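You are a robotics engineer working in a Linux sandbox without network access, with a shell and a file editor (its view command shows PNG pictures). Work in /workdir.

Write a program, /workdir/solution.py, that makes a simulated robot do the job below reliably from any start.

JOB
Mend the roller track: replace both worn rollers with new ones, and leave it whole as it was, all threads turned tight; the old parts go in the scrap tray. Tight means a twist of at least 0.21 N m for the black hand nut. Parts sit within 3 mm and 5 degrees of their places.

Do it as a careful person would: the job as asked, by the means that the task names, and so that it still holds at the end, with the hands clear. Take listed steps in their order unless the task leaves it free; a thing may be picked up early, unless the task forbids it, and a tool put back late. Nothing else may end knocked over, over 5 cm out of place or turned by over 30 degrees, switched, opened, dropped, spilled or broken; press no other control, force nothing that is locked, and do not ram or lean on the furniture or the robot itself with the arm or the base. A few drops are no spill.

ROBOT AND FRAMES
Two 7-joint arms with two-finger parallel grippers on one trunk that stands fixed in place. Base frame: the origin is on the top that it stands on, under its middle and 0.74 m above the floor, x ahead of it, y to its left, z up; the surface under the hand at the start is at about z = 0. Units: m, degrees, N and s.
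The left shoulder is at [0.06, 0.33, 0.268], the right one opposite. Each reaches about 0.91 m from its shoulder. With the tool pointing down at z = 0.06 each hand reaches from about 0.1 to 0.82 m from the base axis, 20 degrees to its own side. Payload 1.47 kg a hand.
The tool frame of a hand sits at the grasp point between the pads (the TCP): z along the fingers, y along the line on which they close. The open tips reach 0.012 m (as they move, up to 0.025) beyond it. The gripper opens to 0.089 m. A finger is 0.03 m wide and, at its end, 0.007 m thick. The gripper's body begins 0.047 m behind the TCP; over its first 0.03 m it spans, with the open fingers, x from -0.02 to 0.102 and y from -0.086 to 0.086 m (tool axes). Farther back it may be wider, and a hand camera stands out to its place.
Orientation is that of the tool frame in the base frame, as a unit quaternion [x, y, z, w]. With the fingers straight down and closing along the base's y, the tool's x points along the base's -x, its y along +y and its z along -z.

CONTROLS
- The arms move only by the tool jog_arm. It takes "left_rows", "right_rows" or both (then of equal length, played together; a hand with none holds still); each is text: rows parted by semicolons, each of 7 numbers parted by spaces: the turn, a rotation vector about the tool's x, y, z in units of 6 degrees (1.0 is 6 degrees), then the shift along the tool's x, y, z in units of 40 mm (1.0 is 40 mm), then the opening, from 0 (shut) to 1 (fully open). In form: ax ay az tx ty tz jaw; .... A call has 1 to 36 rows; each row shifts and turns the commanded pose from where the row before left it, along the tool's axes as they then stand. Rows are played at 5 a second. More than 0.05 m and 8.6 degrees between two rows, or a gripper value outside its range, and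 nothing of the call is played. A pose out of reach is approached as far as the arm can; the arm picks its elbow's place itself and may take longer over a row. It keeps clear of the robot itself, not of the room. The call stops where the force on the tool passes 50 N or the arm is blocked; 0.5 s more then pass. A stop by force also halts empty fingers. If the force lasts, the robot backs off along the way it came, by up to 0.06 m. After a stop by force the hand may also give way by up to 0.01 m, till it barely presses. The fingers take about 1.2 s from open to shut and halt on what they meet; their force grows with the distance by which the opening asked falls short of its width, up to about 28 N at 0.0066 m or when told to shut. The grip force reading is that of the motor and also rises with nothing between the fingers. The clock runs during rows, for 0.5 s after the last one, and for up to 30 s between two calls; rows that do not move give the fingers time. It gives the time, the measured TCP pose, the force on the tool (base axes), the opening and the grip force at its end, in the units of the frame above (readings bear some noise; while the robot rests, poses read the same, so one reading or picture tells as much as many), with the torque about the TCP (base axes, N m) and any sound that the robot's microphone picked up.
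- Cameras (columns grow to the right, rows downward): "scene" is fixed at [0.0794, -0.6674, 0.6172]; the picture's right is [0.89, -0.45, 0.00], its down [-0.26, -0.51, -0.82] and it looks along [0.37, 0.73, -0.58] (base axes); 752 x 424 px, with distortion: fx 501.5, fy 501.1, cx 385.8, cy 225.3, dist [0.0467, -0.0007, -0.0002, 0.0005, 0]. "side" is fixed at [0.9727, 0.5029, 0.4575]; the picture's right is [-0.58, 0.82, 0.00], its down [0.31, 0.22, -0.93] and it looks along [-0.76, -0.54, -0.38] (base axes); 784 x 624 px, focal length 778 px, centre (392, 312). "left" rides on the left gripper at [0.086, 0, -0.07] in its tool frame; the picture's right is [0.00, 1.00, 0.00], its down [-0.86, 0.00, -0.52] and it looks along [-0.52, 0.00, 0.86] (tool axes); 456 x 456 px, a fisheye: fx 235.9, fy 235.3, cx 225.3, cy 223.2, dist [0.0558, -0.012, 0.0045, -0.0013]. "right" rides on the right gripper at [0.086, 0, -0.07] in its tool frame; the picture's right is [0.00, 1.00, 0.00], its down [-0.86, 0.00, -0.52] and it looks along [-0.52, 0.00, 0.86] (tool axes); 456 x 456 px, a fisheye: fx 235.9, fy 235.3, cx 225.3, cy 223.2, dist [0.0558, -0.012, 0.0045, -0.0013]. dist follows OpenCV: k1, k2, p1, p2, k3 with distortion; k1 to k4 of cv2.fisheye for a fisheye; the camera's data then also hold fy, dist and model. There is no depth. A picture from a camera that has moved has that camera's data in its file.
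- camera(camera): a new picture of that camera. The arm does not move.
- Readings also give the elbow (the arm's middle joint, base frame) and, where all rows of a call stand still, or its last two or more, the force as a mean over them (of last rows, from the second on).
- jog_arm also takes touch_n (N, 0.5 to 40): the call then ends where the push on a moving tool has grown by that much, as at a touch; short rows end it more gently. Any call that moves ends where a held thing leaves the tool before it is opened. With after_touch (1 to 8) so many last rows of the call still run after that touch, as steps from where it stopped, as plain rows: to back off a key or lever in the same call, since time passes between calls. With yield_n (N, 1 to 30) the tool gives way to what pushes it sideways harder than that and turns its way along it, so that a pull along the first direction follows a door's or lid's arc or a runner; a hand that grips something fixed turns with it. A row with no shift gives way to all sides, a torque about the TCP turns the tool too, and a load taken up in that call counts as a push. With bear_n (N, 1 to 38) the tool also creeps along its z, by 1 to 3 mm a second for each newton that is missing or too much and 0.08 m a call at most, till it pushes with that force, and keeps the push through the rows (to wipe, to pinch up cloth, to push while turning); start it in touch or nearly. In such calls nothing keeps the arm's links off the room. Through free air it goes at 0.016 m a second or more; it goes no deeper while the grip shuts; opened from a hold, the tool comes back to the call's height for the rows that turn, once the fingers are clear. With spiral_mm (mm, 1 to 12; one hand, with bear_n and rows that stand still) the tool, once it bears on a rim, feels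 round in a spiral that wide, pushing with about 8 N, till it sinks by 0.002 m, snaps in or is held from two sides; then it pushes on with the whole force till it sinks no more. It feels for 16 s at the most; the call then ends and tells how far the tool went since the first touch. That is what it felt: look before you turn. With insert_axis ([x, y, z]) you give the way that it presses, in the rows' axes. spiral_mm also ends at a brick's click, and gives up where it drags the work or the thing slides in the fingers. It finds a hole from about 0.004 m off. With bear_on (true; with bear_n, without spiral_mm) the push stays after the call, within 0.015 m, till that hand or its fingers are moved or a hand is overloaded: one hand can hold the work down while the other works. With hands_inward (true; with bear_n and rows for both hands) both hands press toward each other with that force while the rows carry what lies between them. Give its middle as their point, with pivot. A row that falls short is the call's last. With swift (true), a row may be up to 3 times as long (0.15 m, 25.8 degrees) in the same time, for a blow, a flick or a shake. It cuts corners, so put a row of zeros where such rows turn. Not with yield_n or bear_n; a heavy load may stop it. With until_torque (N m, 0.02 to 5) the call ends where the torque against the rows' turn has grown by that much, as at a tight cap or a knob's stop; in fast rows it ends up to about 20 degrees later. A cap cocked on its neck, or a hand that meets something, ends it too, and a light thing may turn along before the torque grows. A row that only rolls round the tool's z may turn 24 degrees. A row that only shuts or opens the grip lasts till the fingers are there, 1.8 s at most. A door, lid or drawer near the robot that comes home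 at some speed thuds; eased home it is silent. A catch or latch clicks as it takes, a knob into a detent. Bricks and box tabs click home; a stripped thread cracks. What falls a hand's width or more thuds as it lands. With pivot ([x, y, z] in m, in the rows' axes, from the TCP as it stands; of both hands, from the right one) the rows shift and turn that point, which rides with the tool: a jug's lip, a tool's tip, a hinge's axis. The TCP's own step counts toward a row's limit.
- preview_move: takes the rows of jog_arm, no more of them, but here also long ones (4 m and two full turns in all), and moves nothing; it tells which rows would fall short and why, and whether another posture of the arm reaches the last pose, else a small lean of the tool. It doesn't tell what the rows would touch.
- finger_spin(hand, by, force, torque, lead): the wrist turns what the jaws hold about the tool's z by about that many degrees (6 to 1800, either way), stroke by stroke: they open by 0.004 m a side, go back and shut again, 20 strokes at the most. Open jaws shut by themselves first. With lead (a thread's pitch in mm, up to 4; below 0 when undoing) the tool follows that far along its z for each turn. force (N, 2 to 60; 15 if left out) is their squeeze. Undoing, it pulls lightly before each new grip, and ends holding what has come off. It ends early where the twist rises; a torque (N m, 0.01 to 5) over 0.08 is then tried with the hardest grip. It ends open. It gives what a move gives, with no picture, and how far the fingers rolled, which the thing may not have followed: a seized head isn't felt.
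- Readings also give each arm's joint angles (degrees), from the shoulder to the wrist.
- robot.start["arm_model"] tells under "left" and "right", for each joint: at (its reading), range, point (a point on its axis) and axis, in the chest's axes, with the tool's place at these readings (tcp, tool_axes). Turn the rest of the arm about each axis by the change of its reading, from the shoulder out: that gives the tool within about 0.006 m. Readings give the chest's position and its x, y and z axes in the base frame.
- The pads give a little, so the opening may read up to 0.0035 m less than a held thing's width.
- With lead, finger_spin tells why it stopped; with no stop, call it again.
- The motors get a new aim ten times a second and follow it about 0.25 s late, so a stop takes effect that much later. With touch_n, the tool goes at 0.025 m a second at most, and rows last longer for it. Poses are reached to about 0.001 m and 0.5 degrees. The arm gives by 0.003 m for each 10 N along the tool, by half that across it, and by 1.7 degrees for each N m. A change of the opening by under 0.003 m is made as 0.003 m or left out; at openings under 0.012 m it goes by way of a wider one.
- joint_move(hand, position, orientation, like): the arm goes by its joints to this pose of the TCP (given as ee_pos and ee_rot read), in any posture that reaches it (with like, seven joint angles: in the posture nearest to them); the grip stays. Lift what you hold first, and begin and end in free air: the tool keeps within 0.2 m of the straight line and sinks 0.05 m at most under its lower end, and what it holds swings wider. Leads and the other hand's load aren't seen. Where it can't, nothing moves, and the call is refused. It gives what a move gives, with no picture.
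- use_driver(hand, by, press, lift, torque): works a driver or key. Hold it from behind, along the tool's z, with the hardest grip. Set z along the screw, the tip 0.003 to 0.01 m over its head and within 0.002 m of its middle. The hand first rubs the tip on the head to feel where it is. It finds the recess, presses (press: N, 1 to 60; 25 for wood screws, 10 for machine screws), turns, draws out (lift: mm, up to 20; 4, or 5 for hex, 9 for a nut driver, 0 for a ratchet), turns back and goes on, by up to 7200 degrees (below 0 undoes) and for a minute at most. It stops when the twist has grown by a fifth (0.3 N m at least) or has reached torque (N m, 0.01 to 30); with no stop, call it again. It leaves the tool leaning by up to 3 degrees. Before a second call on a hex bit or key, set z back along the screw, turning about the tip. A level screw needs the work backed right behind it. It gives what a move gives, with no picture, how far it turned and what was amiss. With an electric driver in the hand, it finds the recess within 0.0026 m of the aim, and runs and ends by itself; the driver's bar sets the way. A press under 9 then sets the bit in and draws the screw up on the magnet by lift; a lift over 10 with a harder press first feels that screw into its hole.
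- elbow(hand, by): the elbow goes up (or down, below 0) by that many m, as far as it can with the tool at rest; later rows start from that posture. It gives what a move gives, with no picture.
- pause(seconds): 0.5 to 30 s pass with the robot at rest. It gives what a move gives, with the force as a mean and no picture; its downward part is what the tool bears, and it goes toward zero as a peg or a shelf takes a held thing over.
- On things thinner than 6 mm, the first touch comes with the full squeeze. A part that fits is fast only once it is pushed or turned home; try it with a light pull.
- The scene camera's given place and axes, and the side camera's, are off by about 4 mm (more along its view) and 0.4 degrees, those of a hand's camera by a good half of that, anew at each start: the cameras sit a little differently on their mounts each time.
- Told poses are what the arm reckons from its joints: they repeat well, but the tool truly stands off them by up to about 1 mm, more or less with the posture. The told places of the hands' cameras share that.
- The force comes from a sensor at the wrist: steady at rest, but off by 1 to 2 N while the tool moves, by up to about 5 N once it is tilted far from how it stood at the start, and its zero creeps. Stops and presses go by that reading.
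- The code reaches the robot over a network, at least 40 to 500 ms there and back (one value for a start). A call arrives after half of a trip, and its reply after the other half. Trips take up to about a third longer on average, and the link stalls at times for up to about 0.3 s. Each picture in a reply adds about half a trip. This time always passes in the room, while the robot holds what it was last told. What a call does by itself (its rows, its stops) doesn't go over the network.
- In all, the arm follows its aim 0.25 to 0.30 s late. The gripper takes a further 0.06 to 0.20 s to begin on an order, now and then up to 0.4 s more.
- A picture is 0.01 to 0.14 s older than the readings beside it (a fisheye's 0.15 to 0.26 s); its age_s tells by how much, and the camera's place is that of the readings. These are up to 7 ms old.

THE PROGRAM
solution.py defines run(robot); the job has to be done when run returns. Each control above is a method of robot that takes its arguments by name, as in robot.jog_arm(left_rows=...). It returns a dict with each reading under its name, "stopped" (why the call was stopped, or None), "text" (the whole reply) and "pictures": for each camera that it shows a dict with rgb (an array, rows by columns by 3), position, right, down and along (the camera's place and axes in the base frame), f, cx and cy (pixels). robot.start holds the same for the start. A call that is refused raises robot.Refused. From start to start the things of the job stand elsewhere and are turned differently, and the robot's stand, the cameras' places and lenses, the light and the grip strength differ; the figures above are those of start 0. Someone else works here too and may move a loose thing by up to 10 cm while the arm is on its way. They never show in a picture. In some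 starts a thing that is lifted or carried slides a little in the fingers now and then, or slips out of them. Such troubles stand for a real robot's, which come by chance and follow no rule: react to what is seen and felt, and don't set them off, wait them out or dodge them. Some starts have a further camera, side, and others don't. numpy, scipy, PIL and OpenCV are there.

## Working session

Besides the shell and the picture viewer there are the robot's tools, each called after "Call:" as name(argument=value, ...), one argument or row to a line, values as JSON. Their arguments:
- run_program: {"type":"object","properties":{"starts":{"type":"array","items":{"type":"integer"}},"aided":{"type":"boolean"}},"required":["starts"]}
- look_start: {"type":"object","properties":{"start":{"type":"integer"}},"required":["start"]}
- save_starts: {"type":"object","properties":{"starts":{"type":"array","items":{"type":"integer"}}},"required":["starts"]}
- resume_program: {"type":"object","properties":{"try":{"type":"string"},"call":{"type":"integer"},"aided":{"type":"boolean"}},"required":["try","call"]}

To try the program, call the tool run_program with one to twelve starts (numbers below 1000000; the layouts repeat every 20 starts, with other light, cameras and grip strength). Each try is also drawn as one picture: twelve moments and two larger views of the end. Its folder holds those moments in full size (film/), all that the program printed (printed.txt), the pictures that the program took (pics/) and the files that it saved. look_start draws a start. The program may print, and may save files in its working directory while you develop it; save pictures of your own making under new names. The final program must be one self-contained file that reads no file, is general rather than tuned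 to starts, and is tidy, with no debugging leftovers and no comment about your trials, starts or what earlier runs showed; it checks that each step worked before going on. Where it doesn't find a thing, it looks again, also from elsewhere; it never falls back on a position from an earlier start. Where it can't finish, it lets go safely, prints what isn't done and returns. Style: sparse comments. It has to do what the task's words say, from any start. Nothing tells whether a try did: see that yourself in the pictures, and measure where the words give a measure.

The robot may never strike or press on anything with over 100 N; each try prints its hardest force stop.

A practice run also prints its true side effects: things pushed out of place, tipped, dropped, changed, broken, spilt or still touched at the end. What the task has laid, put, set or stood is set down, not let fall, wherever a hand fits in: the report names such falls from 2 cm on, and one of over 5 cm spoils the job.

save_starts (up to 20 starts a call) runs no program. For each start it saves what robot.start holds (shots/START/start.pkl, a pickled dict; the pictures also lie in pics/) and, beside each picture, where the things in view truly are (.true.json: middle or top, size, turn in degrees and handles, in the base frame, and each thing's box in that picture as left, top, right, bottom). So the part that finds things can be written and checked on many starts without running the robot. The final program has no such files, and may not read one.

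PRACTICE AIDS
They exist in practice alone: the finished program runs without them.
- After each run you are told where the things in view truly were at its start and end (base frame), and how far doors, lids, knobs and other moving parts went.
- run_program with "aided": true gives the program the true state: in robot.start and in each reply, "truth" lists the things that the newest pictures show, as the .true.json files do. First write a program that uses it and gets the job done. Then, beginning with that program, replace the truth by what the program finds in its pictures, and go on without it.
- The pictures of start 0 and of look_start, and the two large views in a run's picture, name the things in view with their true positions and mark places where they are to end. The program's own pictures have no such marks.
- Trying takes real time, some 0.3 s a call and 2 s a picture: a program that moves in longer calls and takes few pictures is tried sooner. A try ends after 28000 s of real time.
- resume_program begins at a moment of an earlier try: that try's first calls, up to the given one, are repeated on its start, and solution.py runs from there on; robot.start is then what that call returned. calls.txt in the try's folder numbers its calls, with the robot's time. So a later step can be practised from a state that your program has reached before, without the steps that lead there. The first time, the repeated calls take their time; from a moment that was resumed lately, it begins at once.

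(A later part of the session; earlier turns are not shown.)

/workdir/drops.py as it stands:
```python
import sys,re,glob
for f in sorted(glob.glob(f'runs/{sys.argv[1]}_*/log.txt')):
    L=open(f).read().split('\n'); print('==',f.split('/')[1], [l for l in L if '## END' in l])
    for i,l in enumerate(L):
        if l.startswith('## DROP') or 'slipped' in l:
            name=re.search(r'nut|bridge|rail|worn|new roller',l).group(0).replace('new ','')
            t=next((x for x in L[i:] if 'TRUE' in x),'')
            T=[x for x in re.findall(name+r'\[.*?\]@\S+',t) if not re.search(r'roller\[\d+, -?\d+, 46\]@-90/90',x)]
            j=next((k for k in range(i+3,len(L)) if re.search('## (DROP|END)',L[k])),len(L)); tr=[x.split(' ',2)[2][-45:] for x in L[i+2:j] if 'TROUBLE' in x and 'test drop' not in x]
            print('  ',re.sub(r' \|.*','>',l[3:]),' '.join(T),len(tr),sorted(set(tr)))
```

Call:
run_program(
  starts=[0,1,3,9,10,13],
  aided=true,
)

```text
start 0: the program ran to its end; ended at 658 s after 183 calls; force stops 0; side effects: none; picture: runs/018_start0/film.png
truly, at the start (base frame, m): orange roller middle [0.33, 0.18, 0.046], turned -90.0 degrees; orange roller middle [0.437, 0.354, 0.025], turned -120.0 degrees; orange roller middle [0.33, 0.076, 0.046], turned -90.0 degrees; orange roller middle [0.407, 0.302, 0.025], turned -120.0 degrees; orange roller middle [0.33, -0.028, 0.046], turned -90.0 degrees; orange roller middle [0.33, -0.08, 0.046], turned -90.0 degrees; white guide rail middle [0.271, 0.05, 0.064], turned -90.0 degrees; white guide rail middle [0.389, 0.05, 0.064], turned -90.0 degrees; yellow sensor bridge middle [0.33, 0.05, 0.089], turned -90.0 degrees; black hand nut middle [0.271, 0.05, 0.094], turned -90.0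 degrees; black hand nut middle [0.389, 0.05, 0.094], turned -90.0 degrees; worn roller middle [0.33, 0.128, 0.046], turned -90.0 degrees; worn roller middle [0.33, 0.024, 0.046], turned -90.0 degrees; scrap top [0.247, -0.226, 0.004], turned -85.0 degrees; leaflet middle [0.614, -0.054, 0.133], turned -88.0 degrees; scrap tray middle [0.247, -0.226, 0.018], turned -85.0 degrees
truly, at the end (base frame, m): orange roller middle [0.33, 0.18, 0.046], turned -90.0 degrees; orange roller middle [0.437, 0.354, 0.025], turned -120.0 degrees; orange roller middle [0.33, 0.076, 0.046], turned -90.0 degrees; orange roller middle [0.407, 0.301, 0.025], turned -120.0 degrees; orange roller middle [0.33, -0.028, 0.046], turned -90.0 degrees; orange roller middle [0.33, -0.08, 0.046], turned -90.0 degrees; white guide rail middle [0.393, 0.234, 0.027], turned -57.0 degrees; white guide rail middle [0.389, 0.05, 0.064], turned -90.0 degrees; yellow sensor bridge middle [0.395, 0.634, 0.016], turned -150.0 degrees; black hand nut middle [0.335, 0.439, 0.009], turned -100.0 degrees; black hand nut middle [0.424, 0.424, 0.009], turned -21.0 degrees; worn roller middle [0.33, 0.128, 0.046], turned -90.0 degrees; worn roller middle [0.33, 0.024, 0.046], turned -90.0 degrees; scrap top [0.247, -0.226, 0.004], turned -85.0 degrees; roller cradle middle [0.422, 0.328, 0.014], turned -120.0 degrees; leaflet middle [0.614, -0.054, 0.133], turned -88.0 degrees
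While trying to take off the near rail: test drop
While trying to take off the near rail: the near rail is not where it was gripped
While trying to take off the near rail: the near rail is not where it was gripped
While trying to take off the near rail: the near rail is not where it was gripped
While trying to take off the near rail: the near rail is not where it was gripped
Not done: take off the near rail; take off the far rail; find the worn rollers; scrap the first worn roller; scrap the second worn roller; fit the first new roller; fit the second new roller; fit the far rail; fit the near rail; fit the bridge; tighten the near nut; tighten the far nut; check the finished track

start 1: the program ran to its end; ended at 665 s after 196 calls; force stops 0; side effects: none; picture: runs/018_start1/film.png
truly, at the start (base frame, m): orange roller middle [0.43, 0.13, 0.046], turned -90.0 degrees; orange roller middle [0.506, 0.257, 0.025], turned -100.0 degrees; orange roller middle [0.43, 0.026, 0.046], turned -90.0 degrees; orange roller middle [0.495, 0.198, 0.025], turned -100.0 degrees; orange roller middle [0.43, -0.078, 0.046], turned -90.0 degrees; orange roller middle [0.43, -0.13, 0.046], turned -90.0 degrees; white guide rail middle [0.371, 0.0, 0.064], turned -90.0 degrees; white guide rail middle [0.489, 0.0, 0.064], turned -90.0 degrees; yellow sensor bridge middle [0.43, 0.0, 0.089], turned -90.0 degrees; black hand nut middle [0.371, 0.0, 0.094], turned -90.0 degrees; black hand nut middle [0.489, 0.0, 0.094], turned -90.0 degrees; worn roller middle [0.43, 0.078, 0.046], turned -90.0 degrees; worn roller middle [0.43, -0.026, 0.046], turned -90.0 degrees; scrap top [0.38, -0.324, 0.004], turned -120.0 degrees; scrap tray middle [0.38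, -0.324, 0.018], turned -120.0 degrees; leaflet middle [0.724, -0.085, 0.133], turned -87.0 degrees
truly, at the end (base frame, m): orange roller middle [0.43, 0.13, 0.046], turned -90.0 degrees; orange roller middle [0.503, 0.243, 0.025], turned -101.0 degrees; orange roller middle [0.43, 0.026, 0.046], turned -90.0 degrees; orange roller middle [0.492, 0.186, 0.025], turned -101.0 degrees; orange roller middle [0.43, -0.078, 0.046], turned -90.0 degrees; orange roller middle [0.43, -0.13, 0.046], turned -90.0 degrees; white guide rail middle [0.371, 0.0, 0.064], turned -90.0 degrees; white guide rail middle [0.489, 0.0, 0.064], turned -90.0 degrees; yellow sensor bridge middle [0.679, 0.395, 0.016], turned -10.0 degrees; black hand nut middle [0.334, 0.515, 0.009], turned -91.0 degrees; black hand nut middle [0.496, 0.427, 0.009], turned -82.0 degrees; worn roller middle [0.43, 0.078, 0.046], turned -90.0 degrees; worn roller middle [0.43, -0.026, 0.046], turned -90.0 degrees; scrap top [0.38, -0.324, 0.004], turned -120.0 degrees; roller cradle middle [0.498, 0.215, 0.014], turned -101.0 degrees
While trying to take off the bridge: test drop
While trying to take off the bridge: something is in the way of the fingers at the bridge
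While trying to take off the bridge: something is in the way of the fingers at the bridge
While trying to take off the bridge: the bridge does not come to rest on the table
While clearing the left hand: the bridge does not come to rest on the table
While trying to take off the bridge: there is no room on the table to lay a part down
While clearing the left hand: there is no room on the table to lay a part down
Not done: take off the bridge; take off the near rail; take off the far rail; find the worn rollers; scrap the first worn roller; scrap the second worn roller; fit the first new roller; fit the second new roller; fit the far rail; fit the near rail; fit the bridge; tighten the near nut; tighten the far nut; check the finished track

start 3: the program ran to its end; ended at 1511 s after 457 calls; force stops 0; side effects: none; picture: runs/018_start3/film.png
truly, at the start (base frame, m): orange roller middle [0.38, 0.18, 0.046], turned -90.0 degrees; orange roller middle [0.419, 0.342, 0.025], turned -94.0 degrees; orange roller middle [0.38, 0.076, 0.046], turned -90.0 degrees; orange roller middle [0.414, 0.282, 0.025], turned -94.0 degrees; orange roller middle [0.38, -0.028, 0.046], turned -90.0 degrees; orange roller middle [0.38, -0.08, 0.046], turned -90.0 degrees; white guide rail middle [0.321, 0.05, 0.064], turned -90.0 degrees; white guide rail middle [0.439, 0.05, 0.064], turned -90.0 degrees; yellow sensor bridge middle [0.38, 0.05, 0.089], turned -90.0 degrees; black hand nut middle [0.321, 0.05, 0.094], turned -90.0 degrees; black hand nut middle [0.439, 0.05, 0.094], turned -90.0 degrees; worn roller middle [0.38, 0.128, 0.046], turned -90.0 degrees; worn roller middle [0.38, 0.024, 0.046], turned -90.0 degrees; scrap top [0.334, -0.221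, 0.004], turned -112.0 degrees; scrap tray middle [0.334, -0.221, 0.018], turned -112.0 degrees; roller cradle middle [0.416, 0.312, 0.014], turned -94.0 degrees
truly, at the end (base frame, m): orange roller middle [0.38, 0.18, 0.046], turned -90.0 degrees; orange roller middle [0.381, 0.024, 0.046], turned -90.0 degrees; orange roller middle [0.38, 0.076, 0.046], turned -90.0 degrees; orange roller middle [0.379, 0.128, 0.046], turned -90.0 degrees; orange roller middle [0.38, -0.028, 0.046], turned -90.0 degrees; orange roller middle [0.38, -0.08, 0.046], turned -90.0 degrees; white guide rail middle [0.322, 0.05, 0.064], turned -90.0 degrees; white guide rail middle [0.439, 0.05, 0.064], turned -90.0 degrees; yellow sensor bridge middle [0.381, 0.05, 0.089], turned -90.0 degrees; black hand nut middle [0.321, 0.05, 0.094], turned -114.0 degrees; black hand nut middle [0.439, 0.05, 0.094], turned -126.0 degrees; worn roller middle [0.324, -0.247, 0.018], turned -112.0 degrees; worn roller middle [0.344, -0.195, 0.018], turned -112.0 degrees; scrap top [0.334, -0.221, 0.004], turned -112.0 degrees
While trying to take off the bridge: test drop
While trying to fit the first new roller: the first new roller does not go into its seat
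While trying to fit the second new roller: test drop
The track is mended.

start 9: the program ran to its end; ended at 939 s after 300 calls; force stops 0; side effects: none; picture: runs/018_start9/film.png
truly, at the start (base frame, m): orange roller middle [0.33, 0.23, 0.046], turned -90.0 degrees; orange roller middle [0.228, 0.432, 0.025], turned -93.0 degrees; orange roller middle [0.33, 0.126, 0.046], turned -90.0 degrees; orange roller middle [0.224, 0.372, 0.025], turned -93.0 degrees; orange roller middle [0.33, 0.022, 0.046], turned -90.0 degrees; orange roller middle [0.33, -0.03, 0.046], turned -90.0 degrees; white guide rail middle [0.271, 0.1, 0.064], turned -90.0 degrees; white guide rail middle [0.389, 0.1, 0.064], turned -90.0 degrees; yellow sensor bridge middle [0.33, 0.1, 0.089], turned -90.0 degrees; black hand nut middle [0.271, 0.1, 0.094], turned -90.0 degrees; black hand nut middle [0.389, 0.1, 0.094], turned -90.0 degrees; worn roller middle [0.33, 0.178, 0.046], turned -90.0 degrees; worn roller middle [0.33, 0.074, 0.046], turned -90.0 degrees; scrap top [0.266, -0.203, 0.004], turned -54.0 degrees; roller cradle middle [0.226, 0.402, 0.014], turned -93.0 degrees; scrap tray middle [0.266, -0.203, 0.018], turned -54.0 degrees
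truly, at the end (base frame, m): orange roller middle [0.33, 0.23, 0.046], turned -90.0 degrees; orange roller middle [0.33, 0.178, 0.046], turned -90.0 degrees; orange roller middle [0.33, 0.126, 0.046], turned -90.0 degrees; orange roller middle [0.33, 0.074, 0.046], turned -90.0 degrees; orange roller middle [0.33, 0.022, 0.046], turned -90.0 degrees; orange roller middle [0.33, -0.03, 0.046], turned -90.0 degrees; white guide rail middle [0.352, 0.323, 0.046], turned -82.0 degrees; white guide rail middle [0.39, 0.1, 0.064], turned -90.0 degrees; yellow sensor bridge middle [0.186, 0.65, 0.016], turned -90.0 degrees; black hand nut middle [0.411, 0.62, 0.009], turned -93.0 degrees; black hand nut middle [0.471, 0.455, 0.009], turned -80.0 degrees; worn roller middle [0.282, -0.225, 0.018], turned -53.0 degrees; worn roller middle [0.249, -0.179, 0.018], turned -53.0 degrees; scrap top [0.266, -0.203, 0.004], turned -54.0 degrees; scrap tray middle [0.266, -0.203, 0.018], turned -54.0 degrees; roller cradle middle [0.226, 0.402, 0.014], turned -93.0 degrees
While trying to fit the near rail: test drop
While trying to fit the near rail: something is in the way of the fingers at the near rail
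While trying to fit the near rail: something is in the way of the fingers at the near rail
While trying to fit the near rail: something is in the way of the fingers at the near rail
While trying to fit the near rail: something is in the way of the fingers at the near rail
Not done: fit the near rail; fit the bridge; tighten the near nut; tighten the far nut; check the finished track

start 10: the program ran to its end; ended at 1378 s after 411 calls; force stops 0; side effects: none; picture: runs/018_start10/film.png
truly, at the start (base frame, m): orange roller middle [0.38, 0.18, 0.046], turned -90.0 degrees; orange roller middle [0.373, 0.358, 0.025], turned -69.0 degrees; orange roller middle [0.38, 0.076, 0.046], turned -90.0 degrees; orange roller middle [0.394, 0.302, 0.025], turned -69.0 degrees; orange roller middle [0.38, -0.028, 0.046], turned -90.0 degrees; orange roller middle [0.38, -0.08, 0.046], turned -90.0 degrees; white guide rail middle [0.321, 0.05, 0.064], turned -90.0 degrees; white guide rail middle [0.439, 0.05, 0.064], turned -90.0 degrees; yellow sensor bridge middle [0.38, 0.05, 0.089], turned -90.0 degrees; black hand nut middle [0.321, 0.05, 0.094], turned -90.0 degrees; black hand nut middle [0.439, 0.05, 0.094], turned -90.0 degrees; worn roller middle [0.38, 0.128, 0.046], turned -90.0 degrees; worn roller middle [0.38, 0.024, 0.046], turned -90.0 degrees; scrap top [0.421, -0.225, 0.004], turned -107.0 degrees; leaflet middle [0.666, 0.142, 0.133], turned -93.0 degrees; roller cradle middle [0.383, 0.33, 0.014], turned -69.0 degrees
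truly, at the end (base frame, m): orange roller middle [0.38, 0.18, 0.046], turned -90.0 degrees; orange roller middle [0.38, 0.024, 0.046], turned -90.0 degrees; orange roller middle [0.38, 0.076, 0.046], turned -90.0 degrees; orange roller middle [0.38, 0.128, 0.046], turned -90.0 degrees; orange roller middle [0.38, -0.028, 0.046], turned -90.0 degrees; orange roller middle [0.38, -0.08, 0.046], turned -90.0 degrees; white guide rail middle [0.321, 0.05, 0.064], turned -90.0 degrees; white guide rail middle [0.439, 0.05, 0.064], turned -90.0 degrees; yellow sensor bridge middle [0.381, 0.05, 0.089], turned -91.0 degrees; black hand nut middle [0.321, 0.05, 0.094], turned -115.0 degrees; black hand nut middle [0.439, 0.05, 0.094], turned -114.0 degrees; worn roller middle [0.431, -0.195, 0.018], turned -107.0 degrees; worn roller middle [0.415, -0.248, 0.018], turned -107.0 degrees; scrap top [0.421, -0.225, 0.004], turned -107.0 degrees; roller cradle middle [0.383, 0.33, 0.014], turned -69.0 degrees
While trying to fit the far rail: test drop
While trying to fit the bridge: something is in the way of the fingers at the bridge
The track is mended.

start 13: the program ran to its end; ended at 742 s after 196 calls; force stops 0; side effects: none; picture: runs/018_start13/film.png
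truly, at the start (base frame, m): orange roller middle [0.28, 0.13, 0.046], turned -90.0 degrees; orange roller middle [0.232, 0.331, 0.025], turned -106.0 degrees; orange roller middle [0.28, 0.026, 0.046], turned -90.0 degrees; orange roller middle [0.215, 0.273, 0.025], turned -106.0 degrees; orange roller middle [0.28, -0.078, 0.046], turned -90.0 degrees; orange roller middle [0.28, -0.13, 0.046], turned -90.0 degrees; white guide rail middle [0.221, 0.0, 0.064], turned -90.0 degrees; white guide rail middle [0.339, 0.0, 0.064], turned -90.0 degrees; yellow sensor bridge middle [0.28, 0.0, 0.089], turned -90.0 degrees; black hand nut middle [0.221, 0.0, 0.094], turned -90.0 degrees; black hand nut middle [0.339, 0.0, 0.094], turned -90.0 degrees; worn roller middle [0.28, 0.078, 0.046], turned -90.0 degrees; worn roller middle [0.28, -0.026, 0.046], turned -90.0 degrees; scrap top [0.318, -0.326, 0.004], turned -71.0 degrees; scrap tray middle [0.318, -0.326, 0.018], turned -71.0 degrees; leaflet middle [0.57, 0.049, 0.133], turned -86.0 degrees
truly, at the end (base frame, m): orange roller middle [0.28, 0.13, 0.046], turned -90.0 degrees; orange roller middle [0.232, 0.331, 0.025], turned -106.0 degrees; orange roller middle [0.28, 0.026, 0.046], turned -90.0 degrees; orange roller middle [0.215, 0.273, 0.025], turned -106.0 degrees; orange roller middle [0.28, -0.078, 0.046], turned -90.0 degrees; orange roller middle [0.28, -0.13, 0.046], turned -90.0 degrees; white guide rail middle [0.366, 0.456, 0.009], turned -90.0 degrees; white guide rail middle [0.455, 0.061, 0.009], turned -87.0 degrees; yellow sensor bridge middle [0.26, 0.591, 0.016], turned -150.0 degrees; black hand nut middle [0.441, 0.395, 0.009], turned 30.0 degrees; black hand nut middle [0.41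, 0.56, 0.009], turned -101.0 degrees; worn roller middle [0.28, 0.078, 0.046], turned -90.0 degrees; worn roller middle [0.28, -0.026, 0.046], turned -90.0 degrees; scrap top [0.318, -0.326, 0.004], turned -71.0 degrees; leaflet middle [0.575, 0.049, 0.133], turned -86.0 degrees; roller cradle middle [0.223, 0.302, 0.014], turned -106.0 degrees
While trying to take off the bridge: test drop
While trying to take off the far rail: test drop
While trying to take off the far rail: something is in the way of the fingers at the far rail
While trying to take off the far rail: the fingers missed the far rail
While trying to take off the far rail: something is in the way of the fingers at the far rail
While trying to take off the far rail: something is in the way of the fingers at the far rail
Not done: take off the far rail; find the worn rollers; scrap the first worn roller; scrap the second worn roller; fit the first new roller; fit the second new roller; fit the far rail; fit the near rail; fit the bridge; tighten the near nut; tighten the far nut; check the finished track
```

```bash
cd /workdir && python3 drops.py 018; for s in 0 1 9 13; do echo "=== $s"; awk '/## DROP/{p=1} p' runs/018_start$s/log.txt | grep -v 'rows=[0-9]* <' | grep -v 'elbow\|STEP' | sed -E 's/TRUE.*/&/; s/ F\[.*M\[[^]]*\]//' | grep -v '^   TRUE' | cut -c1-170 | head -34; done
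```

```text
== 018_start0 ['## END [take off the near rail]']
   DROP near rail 7 14 <476.5 355.3 154.8> rail[394, 236, 27]@-57/90 rail[389, 50, 64]@-90/0 4 ['ail the near rail is not where it was gripped']
== 018_start1 ['## END [take off the bridge]']
   DROP bridge 9 17 <529.5 416.8 155.8> bridge[508, 291, 17]@89/165 4 ['ng is in the way of the fingers at the bridge', 're is no room on the table to lay a part down', 'the bridge does not come to rest on the table']
== 018_start10 ['## END []']
   DROP far rail 6 16 <461.0 246.5 339.5> rail[368, 489, 9]@-7/0 rail[502, 321, 9]@-69/180 1 ['ng is in the way of the fingers at the bridge']
== 018_start13 ['## END [take off the far rail]']
   DROP bridge 13 18 <260.5 555.4 155.4> bridge[278, 450, 16]@-135/0 0 []
   DROP far rail 0 16 <376.1 129.9 340.9> rail[366, 456, 9]@-90/0 rail[455, 61, 9]@-87/180 4 [' is in the way of the fingers at the far rail', ' the far rail the fingers missed the far rail']
== 018_start3 ['## END []']
   DROP bridge 14 16 <306.9 590.1 155.8> bridge[312, 546, 16]@-90/0 1 ['he first new roller does not go into its seat']
   DROP second new roller 2 5 <379.4 128.3 154.5>  0 []
== 018_start9 ['## END [fit the near rail]']
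   DROP near rail 4 12 <320.6 224.8 154.3> rail[352, 323, 46]@-82/92 rail[390, 100, 64]@-90/0 4 ['is in the way of the fingers at the near rail']
=== 0
## DROP near rail 7 14 <476.5 355.3 154.8 | -0.2 -0.3 -74.7>
## TROUBLE take off the near rail test drop
109 [538] l camera  <476.0 354.7 220.0 | 0.3 0.1 -74.3> w0.0888 g0 q[-10 129 -74]  
## candidate [0.300 0.018] 0.946 <414.5 233.3 60.0 | 0.0 0.0 -54.0> <412.6 229.0 52.8 | -0.1 5.2 -56.4> 0.659
## candidate [0.300 0.018] 0.880 <376.5 249.3 10.0 | 0.0 0.0 -54.0> <383.8 243.9 18.1 | -0.0 2.4 -55.3> 0.596
111 [546] l jog_ar ft_rows=8,touch_n=4.0 <413.0 227.1 116.6 | 0.2 5.2 -56.2> w0.0356 g0 q[ -7 144 -34]  
113 [547] l camera  <413.1 227.0 117.0 | 0.3 5.1 -56.2> w0.0356 g0 q[ -7 144 -34]  
## locate near rail [0.300 0.018] <412.6 229.0 52.8 | -0.1 5.2 -56.4> <416.8 226.4 57.5 | -0.2 6.1 -56.9> 0.319
117 [553] l camera  <359.3 308.9 340.0 | -0.1 -0.0 -3.8> w0.0888 g0 q[-35 130   4]  
## candidate [0.300 0.018] 0.961 <387.3 241.1 10.0 | 0.0 0.0 -56.0> <391.9 238.0 19.8 | -0.0 2.5 -56.2> 0.619
120 [565] l jog_ar ft_rows=15,touch_n=4.0 <392.8 237.8 84.6 | -0.2 2.6 -56.2> w0.0356 g0 q[ -8 151 -37]  
122 [566] l camera  <392.7 237.8 84.5 | -0.1 2.6 -56.2> w0.0356 g0 q[ -8 151 -37]  
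## locate near rail [0.300 0.018] <391.9 238.0 19.8 | -0.0 2.5 -56.2> <394.0 235.8 23.2 | -0.1 6.4 -57.2> 0.593
124 [569] l jog_ar ft_rows=7,touch_n=4.0 <395.2 234.1 43.3 | 0.1 6.2 -57.4> w0.0356 g0 q[  2 150 -34]  
127 [571] l camera  <395.4 234.0 43.3 | 0.1 6.2 -57.3> w0.018 g28 q[  2 150 -34]  
## TROUBLE take off the near rail the near rail is not where it was gripped
133 [578] l camera  <394.6 234.0 87.9 | -0.1 6.5 -56.9> w0.0356 g0 q[ -6 148 -34]  
## locate near rail [0.300 0.018] <394.0 235.8 23.2 | -0.1 6.4 -57.2> <390.0 241.4 24.7 | -0.1 6.5 -57.3> 0.611
136 [581] l camera  <393.7 235.2 220.2 | 0.1 0.6 -56.9> w0.0888 g0 q[-24 141 -37]  
## candidate [0.300 0.018] 0.915 <382.0 253.8 20.0 | 0.0 0.0 -58.0> <387.1 245.8 20.3 | 0.0 3.6 -57.2> 0.576
## candidate [0.300 0.018] 0.911 <394.0 235.8 10.0 | 0.0 0.0 -58.0> <393.1 236.5 27.3 | 0.0 5.7 -57.2> 0.644
## candidate [0.300 0.018] 0.769 <406.0 215.8 60.0 | 0.0 0.0 -58.0> <403.7 220.4 45.8 | 0.0 7.0 -57.3> 0.542
138 [592] l jog_ar ft_rows=13,touch_n=4.0 <394.1 234.7 92.5 | 0.1 5.8 -57.1> w0.0356 g0 q[ -7 148 -34]  
140 [593] l camera  <394.1 234.7 92.8 | 0.2 5.7 -57.1> w0.0356 g0 q[ -7 148 -34]  
## locate near rail [0.300 0.018] <393.1 236.5 27.3 | 0.0 5.7 -57.2> <393.8 235.7 26.9 | 0.0 6.8 -57.3> 0.625
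142 [596] l jog_ar ft_rows=8,touch_n=4.0 <394.8 234.2 46.6 | 0.0 6.9 -57.1> w0.0356 g0 q[  2 149 -33]  
145 [599] l camera  <394.8 234.2 46.6 | 0.0 6.9 -57.1> w0.018 g28 q[  2 149 -33]  
## TROUBLE take off the near rail the near rail is not where it was gripped
151 [605] l camera  <394.5 233.7 91.4 | -0.1 7.0 -57.8> w0.0356 g0 q[ -6 148 -34]  
## locate near rail [0.300 0.018] <393.8 235.7 26.9 | 0.0 6.8 -57.3> <394.1 234.3 26.9 | 0.0 6.8 -57.3> 0.604
154 [608] l camera  <393.3 235.9 219.9 | -0.1 -0.2 -57.8> w0.0884 g0 q[-24 141 -38]  
## candidate [0.300 0.018] 0.921 <387.8 243.7 30.0 | 0.0 0.0 -58.0> <392.9 236.2 27.2 | 0.0 5.6 -57.3> 0.644
## candidate [0.300 0.018] 0.924 <377.8 259.7 10.0 | 0.0 0.0 -58.0> <384.9 248.3 14.5 | 0.0 4.2 -57.3> 0.576
## candidate [0.300 0.018] 0.769 <405.8 215.7 60.0 | 0.0 0.0 -58.0> <404.1 219.1 45.5 | 0.0 7.6 -57.3> 0.542
=== 1
## DROP bridge 9 17 <529.5 416.8 155.8 | -0.2 -0.2 0.0>
## TROUBLE take off the bridge test drop
88 [504] l camera  <529.8 416.7 220.1 | 0.2 0.2 0.0> w0.0887 g0 q[  2 116 -11]  
92 [510] l camera  <334.9 451.2 340.1 | -0.0 -0.1 23.9> w0.0887 g0 q[-38 129  13]  
## candidate [0.156 0.032] 0.819 <508.1 284.0 10.0 | 0.0 0.0 7.7> <507.2 300.3 38.1 | -1.8 18.2 -3.8> 0.894
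95 [521] l jog_ar ft_rows=11,touch_n=4.0 <514.8 299.3 103.3 | -0.0 18.5 -3.7> w0.05 g0 q[ 21 110  -3]  
97 [522] l camera  <514.7 299.4 103.6 | 0.1 18.6 -3.7> w0.05 g0 q[ 21 110  -3]  
## locate bridge [0.156 0.032] <507.2 300.3 38.1 | -1.8 18.2 -3.8> <507.1 300.5 38.8 | -1.9 18.2 -3.9> 0.481
101 [527] l camera  <359.5 309.0 340.1 | 0.1 0.0 -3.8> w0.0887 g0 q[-35 130   7]  
## candidate [0.156 0.032] 0.858 <515.3 293.1 80.0 | 0.0 0.0 -3.1> <509.2 292.3 28.6 | 0.2 15.1 -1.7> 0.961
## candidate [0.156 0.032] 0.954 <513.3 291.1 10.0 | 0.0 0.0 -3.1> <511.2 291.9 16.0 | 0.2 11.3 -1.5> 1.000
104 [536] l jog_ar ft_rows=15,touch_n=4.0 <515.4 291.7 81.4 | 0.1 11.5 -1.4> w0.05 g0 q[ 18 119  -1]  
106 [538] l camera  <515.5 291.7 81.9 | 0.1 11.4 -1.4> w0.05 g0 q[ 18 119  -1]  
## locate bridge [0.156 0.032] <511.2 291.9 16.0 | 0.2 11.3 -1.5> <510.1 291.8 22.1 | 0.0 13.1 -2.1> 0.740
108 [542] l jog_ar ft_rows=14,touch_n=4.0 <515.3 291.3 86.9 | -0.0 12.9 -2.1> w0.05 g0 q[ 18 117  -2]  
110 [543] l camera  <515.4 291.3 87.2 | -0.0 12.9 -2.1> w0.05 g0 q[ 18 117  -2]  
## locate bridge [0.156 0.032] <510.1 291.8 22.1 | 0.0 13.1 -2.1> <510.4 291.6 25.4 | 0.1 15.6 -1.8> 0.952
112 [546] l jog_ar ft_rows=7,touch_n=4.0 <515.7 290.9 52.0 | 0.1 15.6 -2.0> w0.05 g0 q[ 24 115  -3] stopped in row 7 (left hand): TOUCH; the commanded pose now lies on th
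## TROUBLE take off the bridge something is in the way of the fingers at the bridge
118 [553] l camera  <564.7 289.6 77.8 | -0.1 15.6 -1.5> w0.05 g0 q[ 30 101  -2]  
## locate bridge [0.156 0.032] <510.4 291.6 25.4 | 0.1 15.6 -1.8> <510.0 291.3 25.6 | 0.1 15.4 -1.7> 0.990
120 [556] l jog_ar ft_rows=8,touch_n=4.0 <564.4 290.3 43.9 | -0.2 15.6 -1.5> w0.0408 g0 q[ 33 102  -3] stopped in row 8 (left hand): TOUCH; the commanded pose now lies on
## TROUBLE take off the bridge something is in the way of the fingers at the bridge
126 [563] l camera  <467.8 292.8 105.5 | -0.1 15.5 -1.8> w0.05 g0 q[ 10 124   1]  
## locate bridge [0.156 0.032] <510.0 291.3 25.6 | 0.1 15.4 -1.7> <511.2 291.6 25.9 | 0.0 15.4 -1.7> 1.000
128 [566] l jog_ar ft_rows=8,touch_n=4.0 <468.6 292.9 59.9 | -0.1 15.6 -1.8> w0.0408 g0 q[ 16 126  -1]  
131 [568] l camera  <468.5 292.8 59.9 | -0.1 15.6 -1.8> w0.032 g27 q[ 16 126  -1]  
137 [578] l camera  <509.8 545.4 73.1 | -0.1 -0.1 -0.2> w0.032 g28 q[ 20 121 -35]  
## in hand bridge <50.3 0.0 -21.2 | 0.0 0.0 0.0> <49.9 0.2 -21.1 | -0.1 -0.4 0.1> 0.987
##    level <50.1 0.2 -21.2 | -0.0 0.0 0.1> 0.974
138 [580] l jog_ar ft_rows=8,touch_n=3.0 <509.9 545.5 46.6 | -0.1 -0.1 -0.2> w0.032 g28 q[ 23 122 -36] stopped in row 8 (left hand): TOUCH; the commanded pose now lies on
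## down bridge <-0.0 0.6 19.4 | -0.1 -0.1 -0.1>
143 [586] l camera  <183.0 627.7 73.0 | 0.0 0.3 -50.2> w0.032 g28 q[-19 157 -97]  
## in hand bridge <50.1 0.2 -21.2 | -0.0 0.0 0.1> <50.0 0.2 -21.0 | -0.1 -0.5 -0.0> 0.973
=== 9
## DROP near rail 4 12 <320.6 224.8 154.3 | 0.2 0.1 -79.6>
## TROUBLE fit the near rail test drop
269 [881] l camera  <320.1 224.9 220.1 | 0.2 -0.0 -79.6> w0.0888 g0 q[-39 152 -52]  
## candidate [0.300 0.018] 0.777 <274.6 98.8 60.0 | 0.0 0.0 -90.0> <270.7 99.8 46.1 | -0.1 5.7 -91.2> 0.790
## candidate [0.300 0.018] 0.750 <360.6 260.8 60.0 | 0.0 0.0 -78.0> <356.4 263.1 73.0 | 0.1 -5.6 -79.8> 0.475
## candidate [0.300 0.018] 0.779 <352.6 344.8 10.0 | 0.0 0.0 -80.0> <347.8 332.4 49.5 | 0.0 -5.6 -80.0> 0.517
271 [892] l jog_ar ft_rows=9,touch_n=4.0 <270.2 98.8 111.1 | -0.2 5.7 -91.2> w0.036 g0 q[-17 154 -40]  
273 [893] l camera  <270.3 98.7 111.3 | -0.2 5.7 -91.2> w0.036 g0 q[-17 154 -40]  
## locate near rail [0.300 0.018] <270.7 99.8 46.1 | -0.1 5.7 -91.2> <270.8 100.4 46.9 | 0.0 0.7 -89.7> 0.785
275 [898] l jog_ar ft_rows=8,touch_n=4.0 <269.9 100.4 77.9 | 0.2 0.8 -90.0> w0.036 g0 q[-14 160 -43] stopped in row 7 (left hand): TOUCH; the commanded pose now lies on t
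## TROUBLE fit the near rail something is in the way of the fingers at the near rail
281 [907] l camera  <271.2 51.0 110.3 | -0.1 0.9 -89.5> w0.036 g0 q[-12 150 -38]  
## locate near rail [0.300 0.018] <270.8 100.4 46.9 | 0.0 0.7 -89.7> <270.3 101.5 46.8 | 0.0 0.6 -89.7> 0.769
283 [912] l jog_ar ft_rows=7,touch_n=4.0 <271.3 50.7 80.5 | 0.0 0.5 -90.0> w0.0267 g0 q[ -7 152 -38] stopped in row 6 (left hand): TOUCH; the commanded pose now lies on t
## TROUBLE fit the near rail something is in the way of the fingers at the near rail
289 [920] l camera  <270.7 152.0 112.5 | -0.1 0.9 -89.5> w0.036 g0 q[-28 164 -50]  
## locate near rail [0.300 0.018] <270.3 101.5 46.8 | 0.0 0.6 -89.7> <270.9 101.4 47.4 | 0.0 0.7 -89.7> 0.780
291 [924] l jog_ar ft_rows=8,touch_n=4.0 <270.6 150.8 80.1 | 0.1 0.9 -89.5> w0.0267 g0 q[-22 166 -49] stopped in row 7 (left hand): TOUCH; the commanded pose now lies on 
## TROUBLE fit the near rail something is in the way of the fingers at the near rail
297 [932] l camera  <270.7 101.8 112.9 | 0.0 0.3 -89.9> w0.036 g0 q[-20 158 -45]  
## locate near rail [0.300 0.018] <270.9 101.4 47.4 | 0.0 0.7 -89.7> <270.6 100.1 47.9 | 0.0 0.6 -89.7> 0.849
299 [936] l jog_ar ft_rows=8,touch_n=4.0 <270.6 100.3 78.5 | 0.1 0.4 -89.9> w0.0267 g0 q[-14 160 -44] stopped in row 8 (left hand): TOUCH; the commanded pose now lies on 
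## TROUBLE fit the near rail something is in the way of the fingers at the near rail
## END [fit the near rail]
=== 13
## DROP bridge 13 18 <260.5 555.4 155.4 | -0.0 0.3 -56.5>
## TROUBLE take off the bridge test drop
89 [536] l camera  <260.4 556.9 219.9 | 0.1 -0.2 -56.5> w0.0888 g0 q[ -33  148 -103]  
## candidate [0.156 0.032] 0.603 <300.5 443.4 80.0 | 0.0 0.0 -49.2> <278.6 450.3 2.8 | 0.0 0.2 -45.0> 1.000
## candidate [0.156 0.032] 0.865 <278.5 451.4 10.0 | 0.0 0.0 -45.4> <278.5 450.4 2.4 | -0.0 -0.3 -44.9> 1.000
91 [545] l jog_ar ft_rows=18,touch_n=4.0 <278.0 450.6 68.5 | 0.1 -0.5 -45.0> w0.0499 g0 q[-27 172 -82]  
93 [546] l camera  <278.2 450.8 68.6 | 0.2 -0.4 -45.0> w0.0499 g0 q[-27 172 -82]  
## locate bridge [0.156 0.032] <278.5 450.4 2.4 | -0.0 -0.3 -44.9> <277.9 450.6 4.1 | -0.0 0.7 -45.0> 0.957
95 [551] l jog_ar ft_rows=8,touch_n=4.0 <277.9 450.7 25.3 | -0.1 0.6 -44.9> w0.0499 g0 q[-14 173 -79]  
98 [554] l camera  <277.7 450.5 25.2 | -0.2 0.5 -45.0> w0.0319 g28 q[-14 173 -79]  
104 [564] l camera  <259.9 591.0 72.7 | 0.1 0.2 -60.2> w0.0319 g28 q[ -10  157 -111]  
## in hand bridge <0.3 0.0 -21.1 | 0.0 0.0 0.0> <0.4 0.1 -19.4 | 0.0 -0.3 0.1> 0.878
##    level <0.2 0.1 -21.1 | 0.0 -0.0 0.1> 0.767
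105 [568] l jog_ar ft_rows=8,touch_n=3.0 <259.6 590.9 38.0 | 0.1 0.2 -60.2> w0.0319 g28 q[  -3  158 -112]  
106 [570] l jog_ar ft_rows=10,touch_n=3.0 <259.5 591.2 25.7 | 0.1 0.2 -60.2> w0.0319 g28 q[   0  158 -112] stopped in row 8 (left hand): TOUCH; the commanded pose now lie
## down bridge <-1.1 0.3 -1.4 | 0.1 0.2 -0.0>
114 [583] l camera  <221.8 1.2 129.5 | 0.0 0.0 -89.6> w0.0355 g0 q[-29 145 -52]  
## locate near rail [0.300 0.018] <221.3 0.2 64.0 | 0.0 0.0 -89.8> <220.9 0.3 63.9 | 0.0 0.1 -89.8> 0.907
116 [587] l jog_ar ft_rows=8,touch_n=4.0 <221.3 0.1 83.1 | -0.2 0.0 -89.6> w0.0355 g0 q[-21 147 -50]  
119 [590] l camera  <221.3 0.2 83.2 | 0.0 0.0 -90.2> w0.018 g28 q[-21 147 -51]  
125 [603] l camera  <365.3 455.7 72.4 | 0.2 0.2 -90.0> w0.018 g28 q[ -10  157 -114]  
## in hand near rail <-0.0 0.0 -19.3 | 0.0 0.0 0.0> <0.1 0.0 -19.8 | -0.0 -0.7 0.3> 0.982
##    level <0.2 -0.0 -19.3 | 0.0 -0.0 0.3> 0.982
126 [606] l jog_ar ft_rows=7,touch_n=3.0 <364.8 455.4 37.6 | 0.2 0.2 -90.0> w0.018 g28 q[  -2  158 -112]  
127 [608] l jog_ar ft_rows=9,touch_n=3.0 <365.3 456.4 28.2 | 0.0 0.0 -90.0> w0.018 g28 q[   0  158 -112] stopped in row 7 (left hand): TOUCH; the commanded pose now lies 
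## down near rail <-1.2 0.3 -0.1 | 0.0 -0.0 0.3>
135 [621] l camera  <339.2 1.1 128.7 | -0.1 0.1 -90.0> w0.0355 g0 q[  2 134 -39]  
## locate far rail [0.300 0.018] <339.3 0.6 64.0 | 0.0 0.0 -89.8> <339.2 0.3 64.1 | 0.0 -0.1 -89.8> 0.935
137 [626] l jog_ar ft_rows=8,touch_n=4.0 <338.8 0.6 84.0 | -0.1 -0.4 -89.5> w0.0355 g0 q[ 11 136 -29]  
140 [629] l camera  <338.7 0.7 84.1 | -0.1 -0.4 -89.5> w0.018 g28 q[ 11 136 -29]  
## DROP far rail 0 16 <376.1 129.9 340.9 | 0.1 -0.2 -84.7>
## TROUBLE take off the far rail test drop
147 [641] l camera  <375.2 129.7 220.3 | 0.0 0.0 -84.7> w0.0888 g0 q[-21 136 -62]  
## candidate [0.300 0.018] 0.811 <368.1 365.9 60.0 | 0.0 0.0 -90.0> <367.3 374.5 48.1 | 0.0 3.0 -89.9> 0.596
```

```bash
cd /workdir && python3 - <<'E'
import cv2,glob,numpy as np
ims=[]
for s in (0,1,9,13):
    F=sorted(glob.glob(f'runs/018_start{s}/pics/*left.png'))
    for f in (F[-4],F[-2],F[-1]): ims.append(cv2.resize(cv2.imread(f),(400,400)))
cv2.imwrite('my/a.png',np.hstack([np.vstack(ims[i:i+3]) for i in range(0,12,3)]))
E
```

```text
(no output)
```

View /workdir/my/a.png

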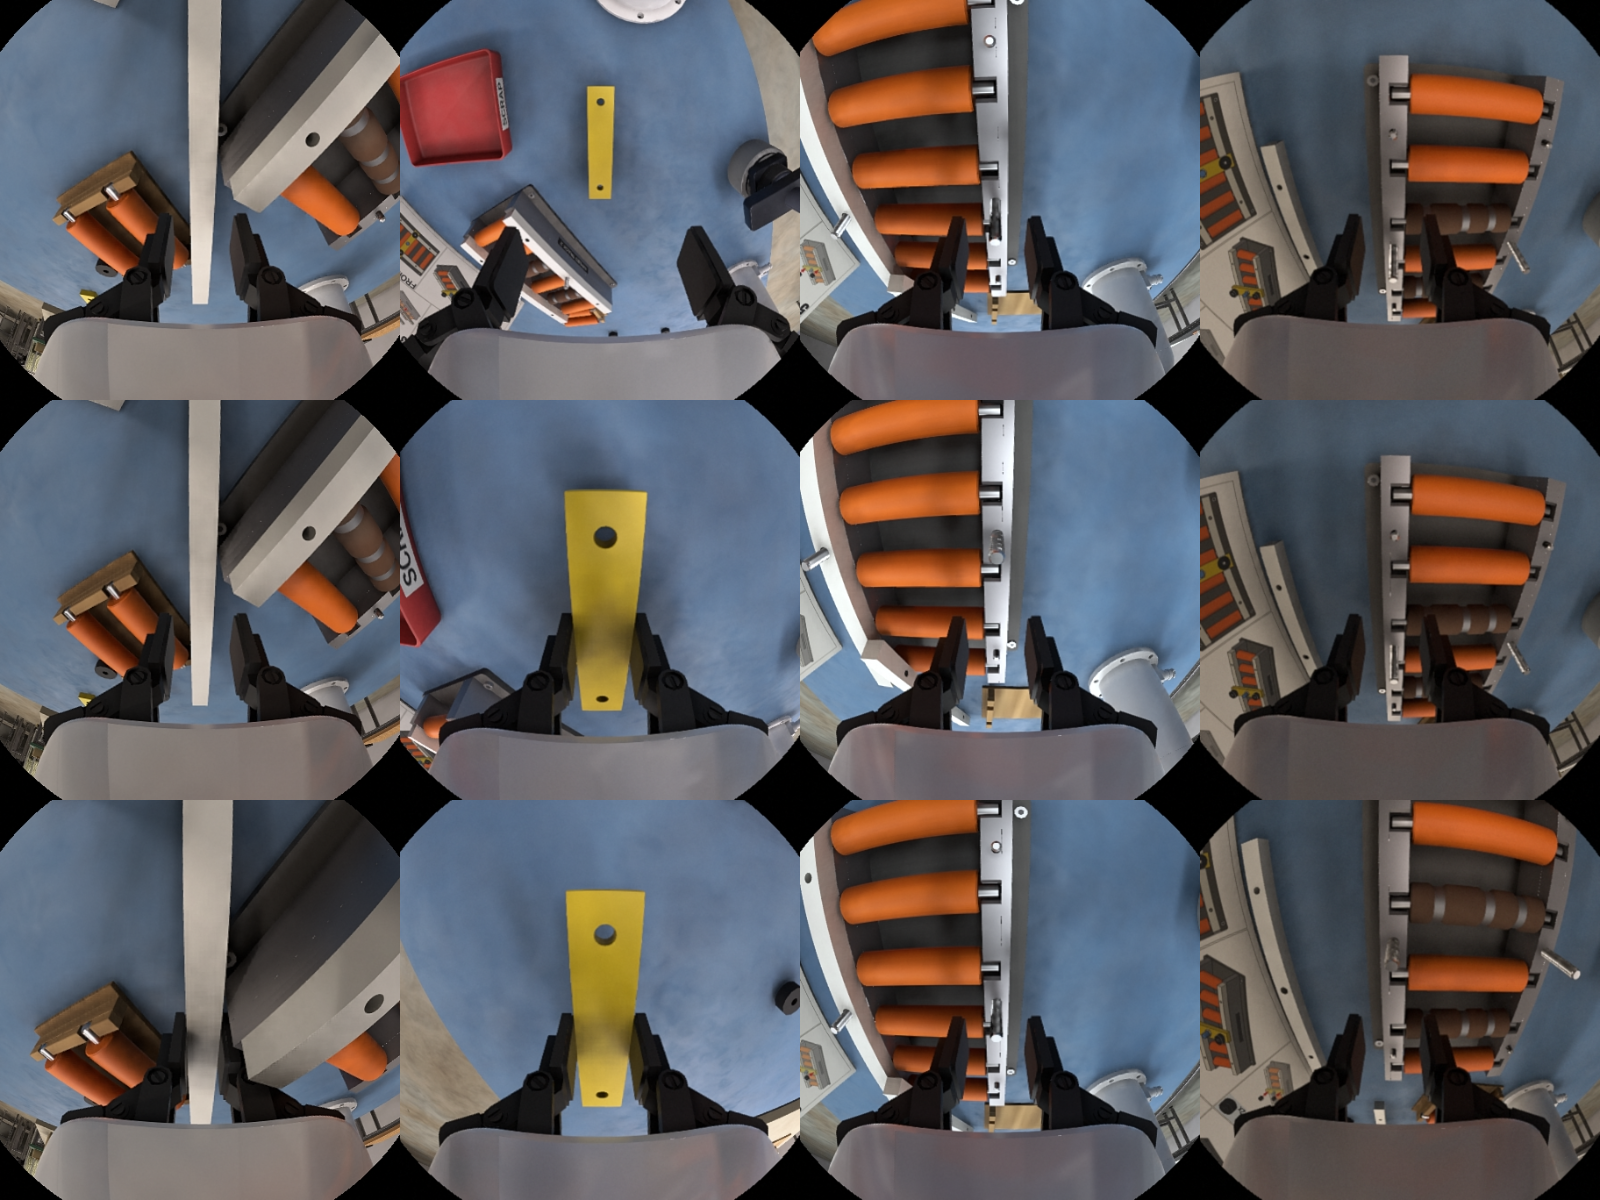

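```bash
cd /workdir && for f in runs/0*/log.txt; do n=$(grep -c '^## STEP' $f); grep -B2 -H 'slipped' $f | grep -v TRUE | cut -c1-260 | sed -E 's/ F\[.*M\[[^]]*\]//'; done; grep -l 'END \[\]' runs/*/log.txt | wc -l; cat runs/*/log.txt | grep -c '^## in hand'
```

```text
runs/011_start18/log.txt-118 [562] l jog_ar ft_rows=7 <488.0 49.3 134.0 | -0.2 -0.0 -90.3> w0.0 g19 q[ 14 115 -59] stopped in row 7 (left hand): the held thing left the tool; the commanded pose is now the measured one 
runs/011_start18/log.txt:## TROUBLE take off the far rail the far rail has slipped out of the fingers
runs/011_start9/log.txt-##    level <0.5 0.1 -21.4 | 0.0 0.0 0.2> 0.946
runs/011_start9/log.txt-85 [545] l jog_ar ft_rows=8,touch_n=3.0 <186.3 651.2 41.5 | 0.0 0.0 -0.2> w0.016 g28 q[-31 151 -31] stopped in row 8 (left hand): the held thing left the tool; the commanded pose is now the measure
runs/011_start9/log.txt:## TROUBLE take off the bridge the bridge has slipped out of the fingers
runs/012_start31/log.txt-198 [775] l jog_ar ft_rows=5 <339.2 0.1 107.4 | -0.0 -0.3 -89.8> w0.0076 g28 q[  3 135 -40] stopped in row 5 (left hand): the held thing left the tool; the commanded pose is now the measured one [
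runs/012_start31/log.txt:## TROUBLE take off the far rail the far rail has slipped out of the fingers
runs/013_start23/log.txt-41 [262] l jog_ar ft_rows=7 <321.0 50.5 175.1 | 0.3 0.2 110.4> w0.0318 g28 q[-15 140 149]  
runs/013_start23/log.txt-42 [267] l jog_ar ft_rows=21 <168.1 634.3 154.8 | -0.1 -0.0 -39.8> w0.0 g1 q[-61 148 -66] stopped in row 21 (left hand): the held thing left the tool; the commanded pose is now the measured one ['he
runs/013_start23/log.txt:## TROUBLE take off the near nut the near nut has slipped out of the fingers
runs/017_start28/log.txt-120 [580] l jog_ar ft_rows=1 <429.7 51.1 154.7 | -0.1 0.0 0.1> w0.032 g27 q[ 16 124  22]  
runs/017_start28/log.txt-121 [583] l jog_ar ft_rows=17 <288.7 474.0 155.9 | 0.0 -0.1 -30.5> w0.0 g22 q[ 40 161 -78] stopped in row 14 (left hand): the held thing left the tool; the commanded pose is now the measured one ['h
runs/017_start28/log.txt:## TROUBLE take off the bridge the bridge has slipped out of the fingers
27
482
```

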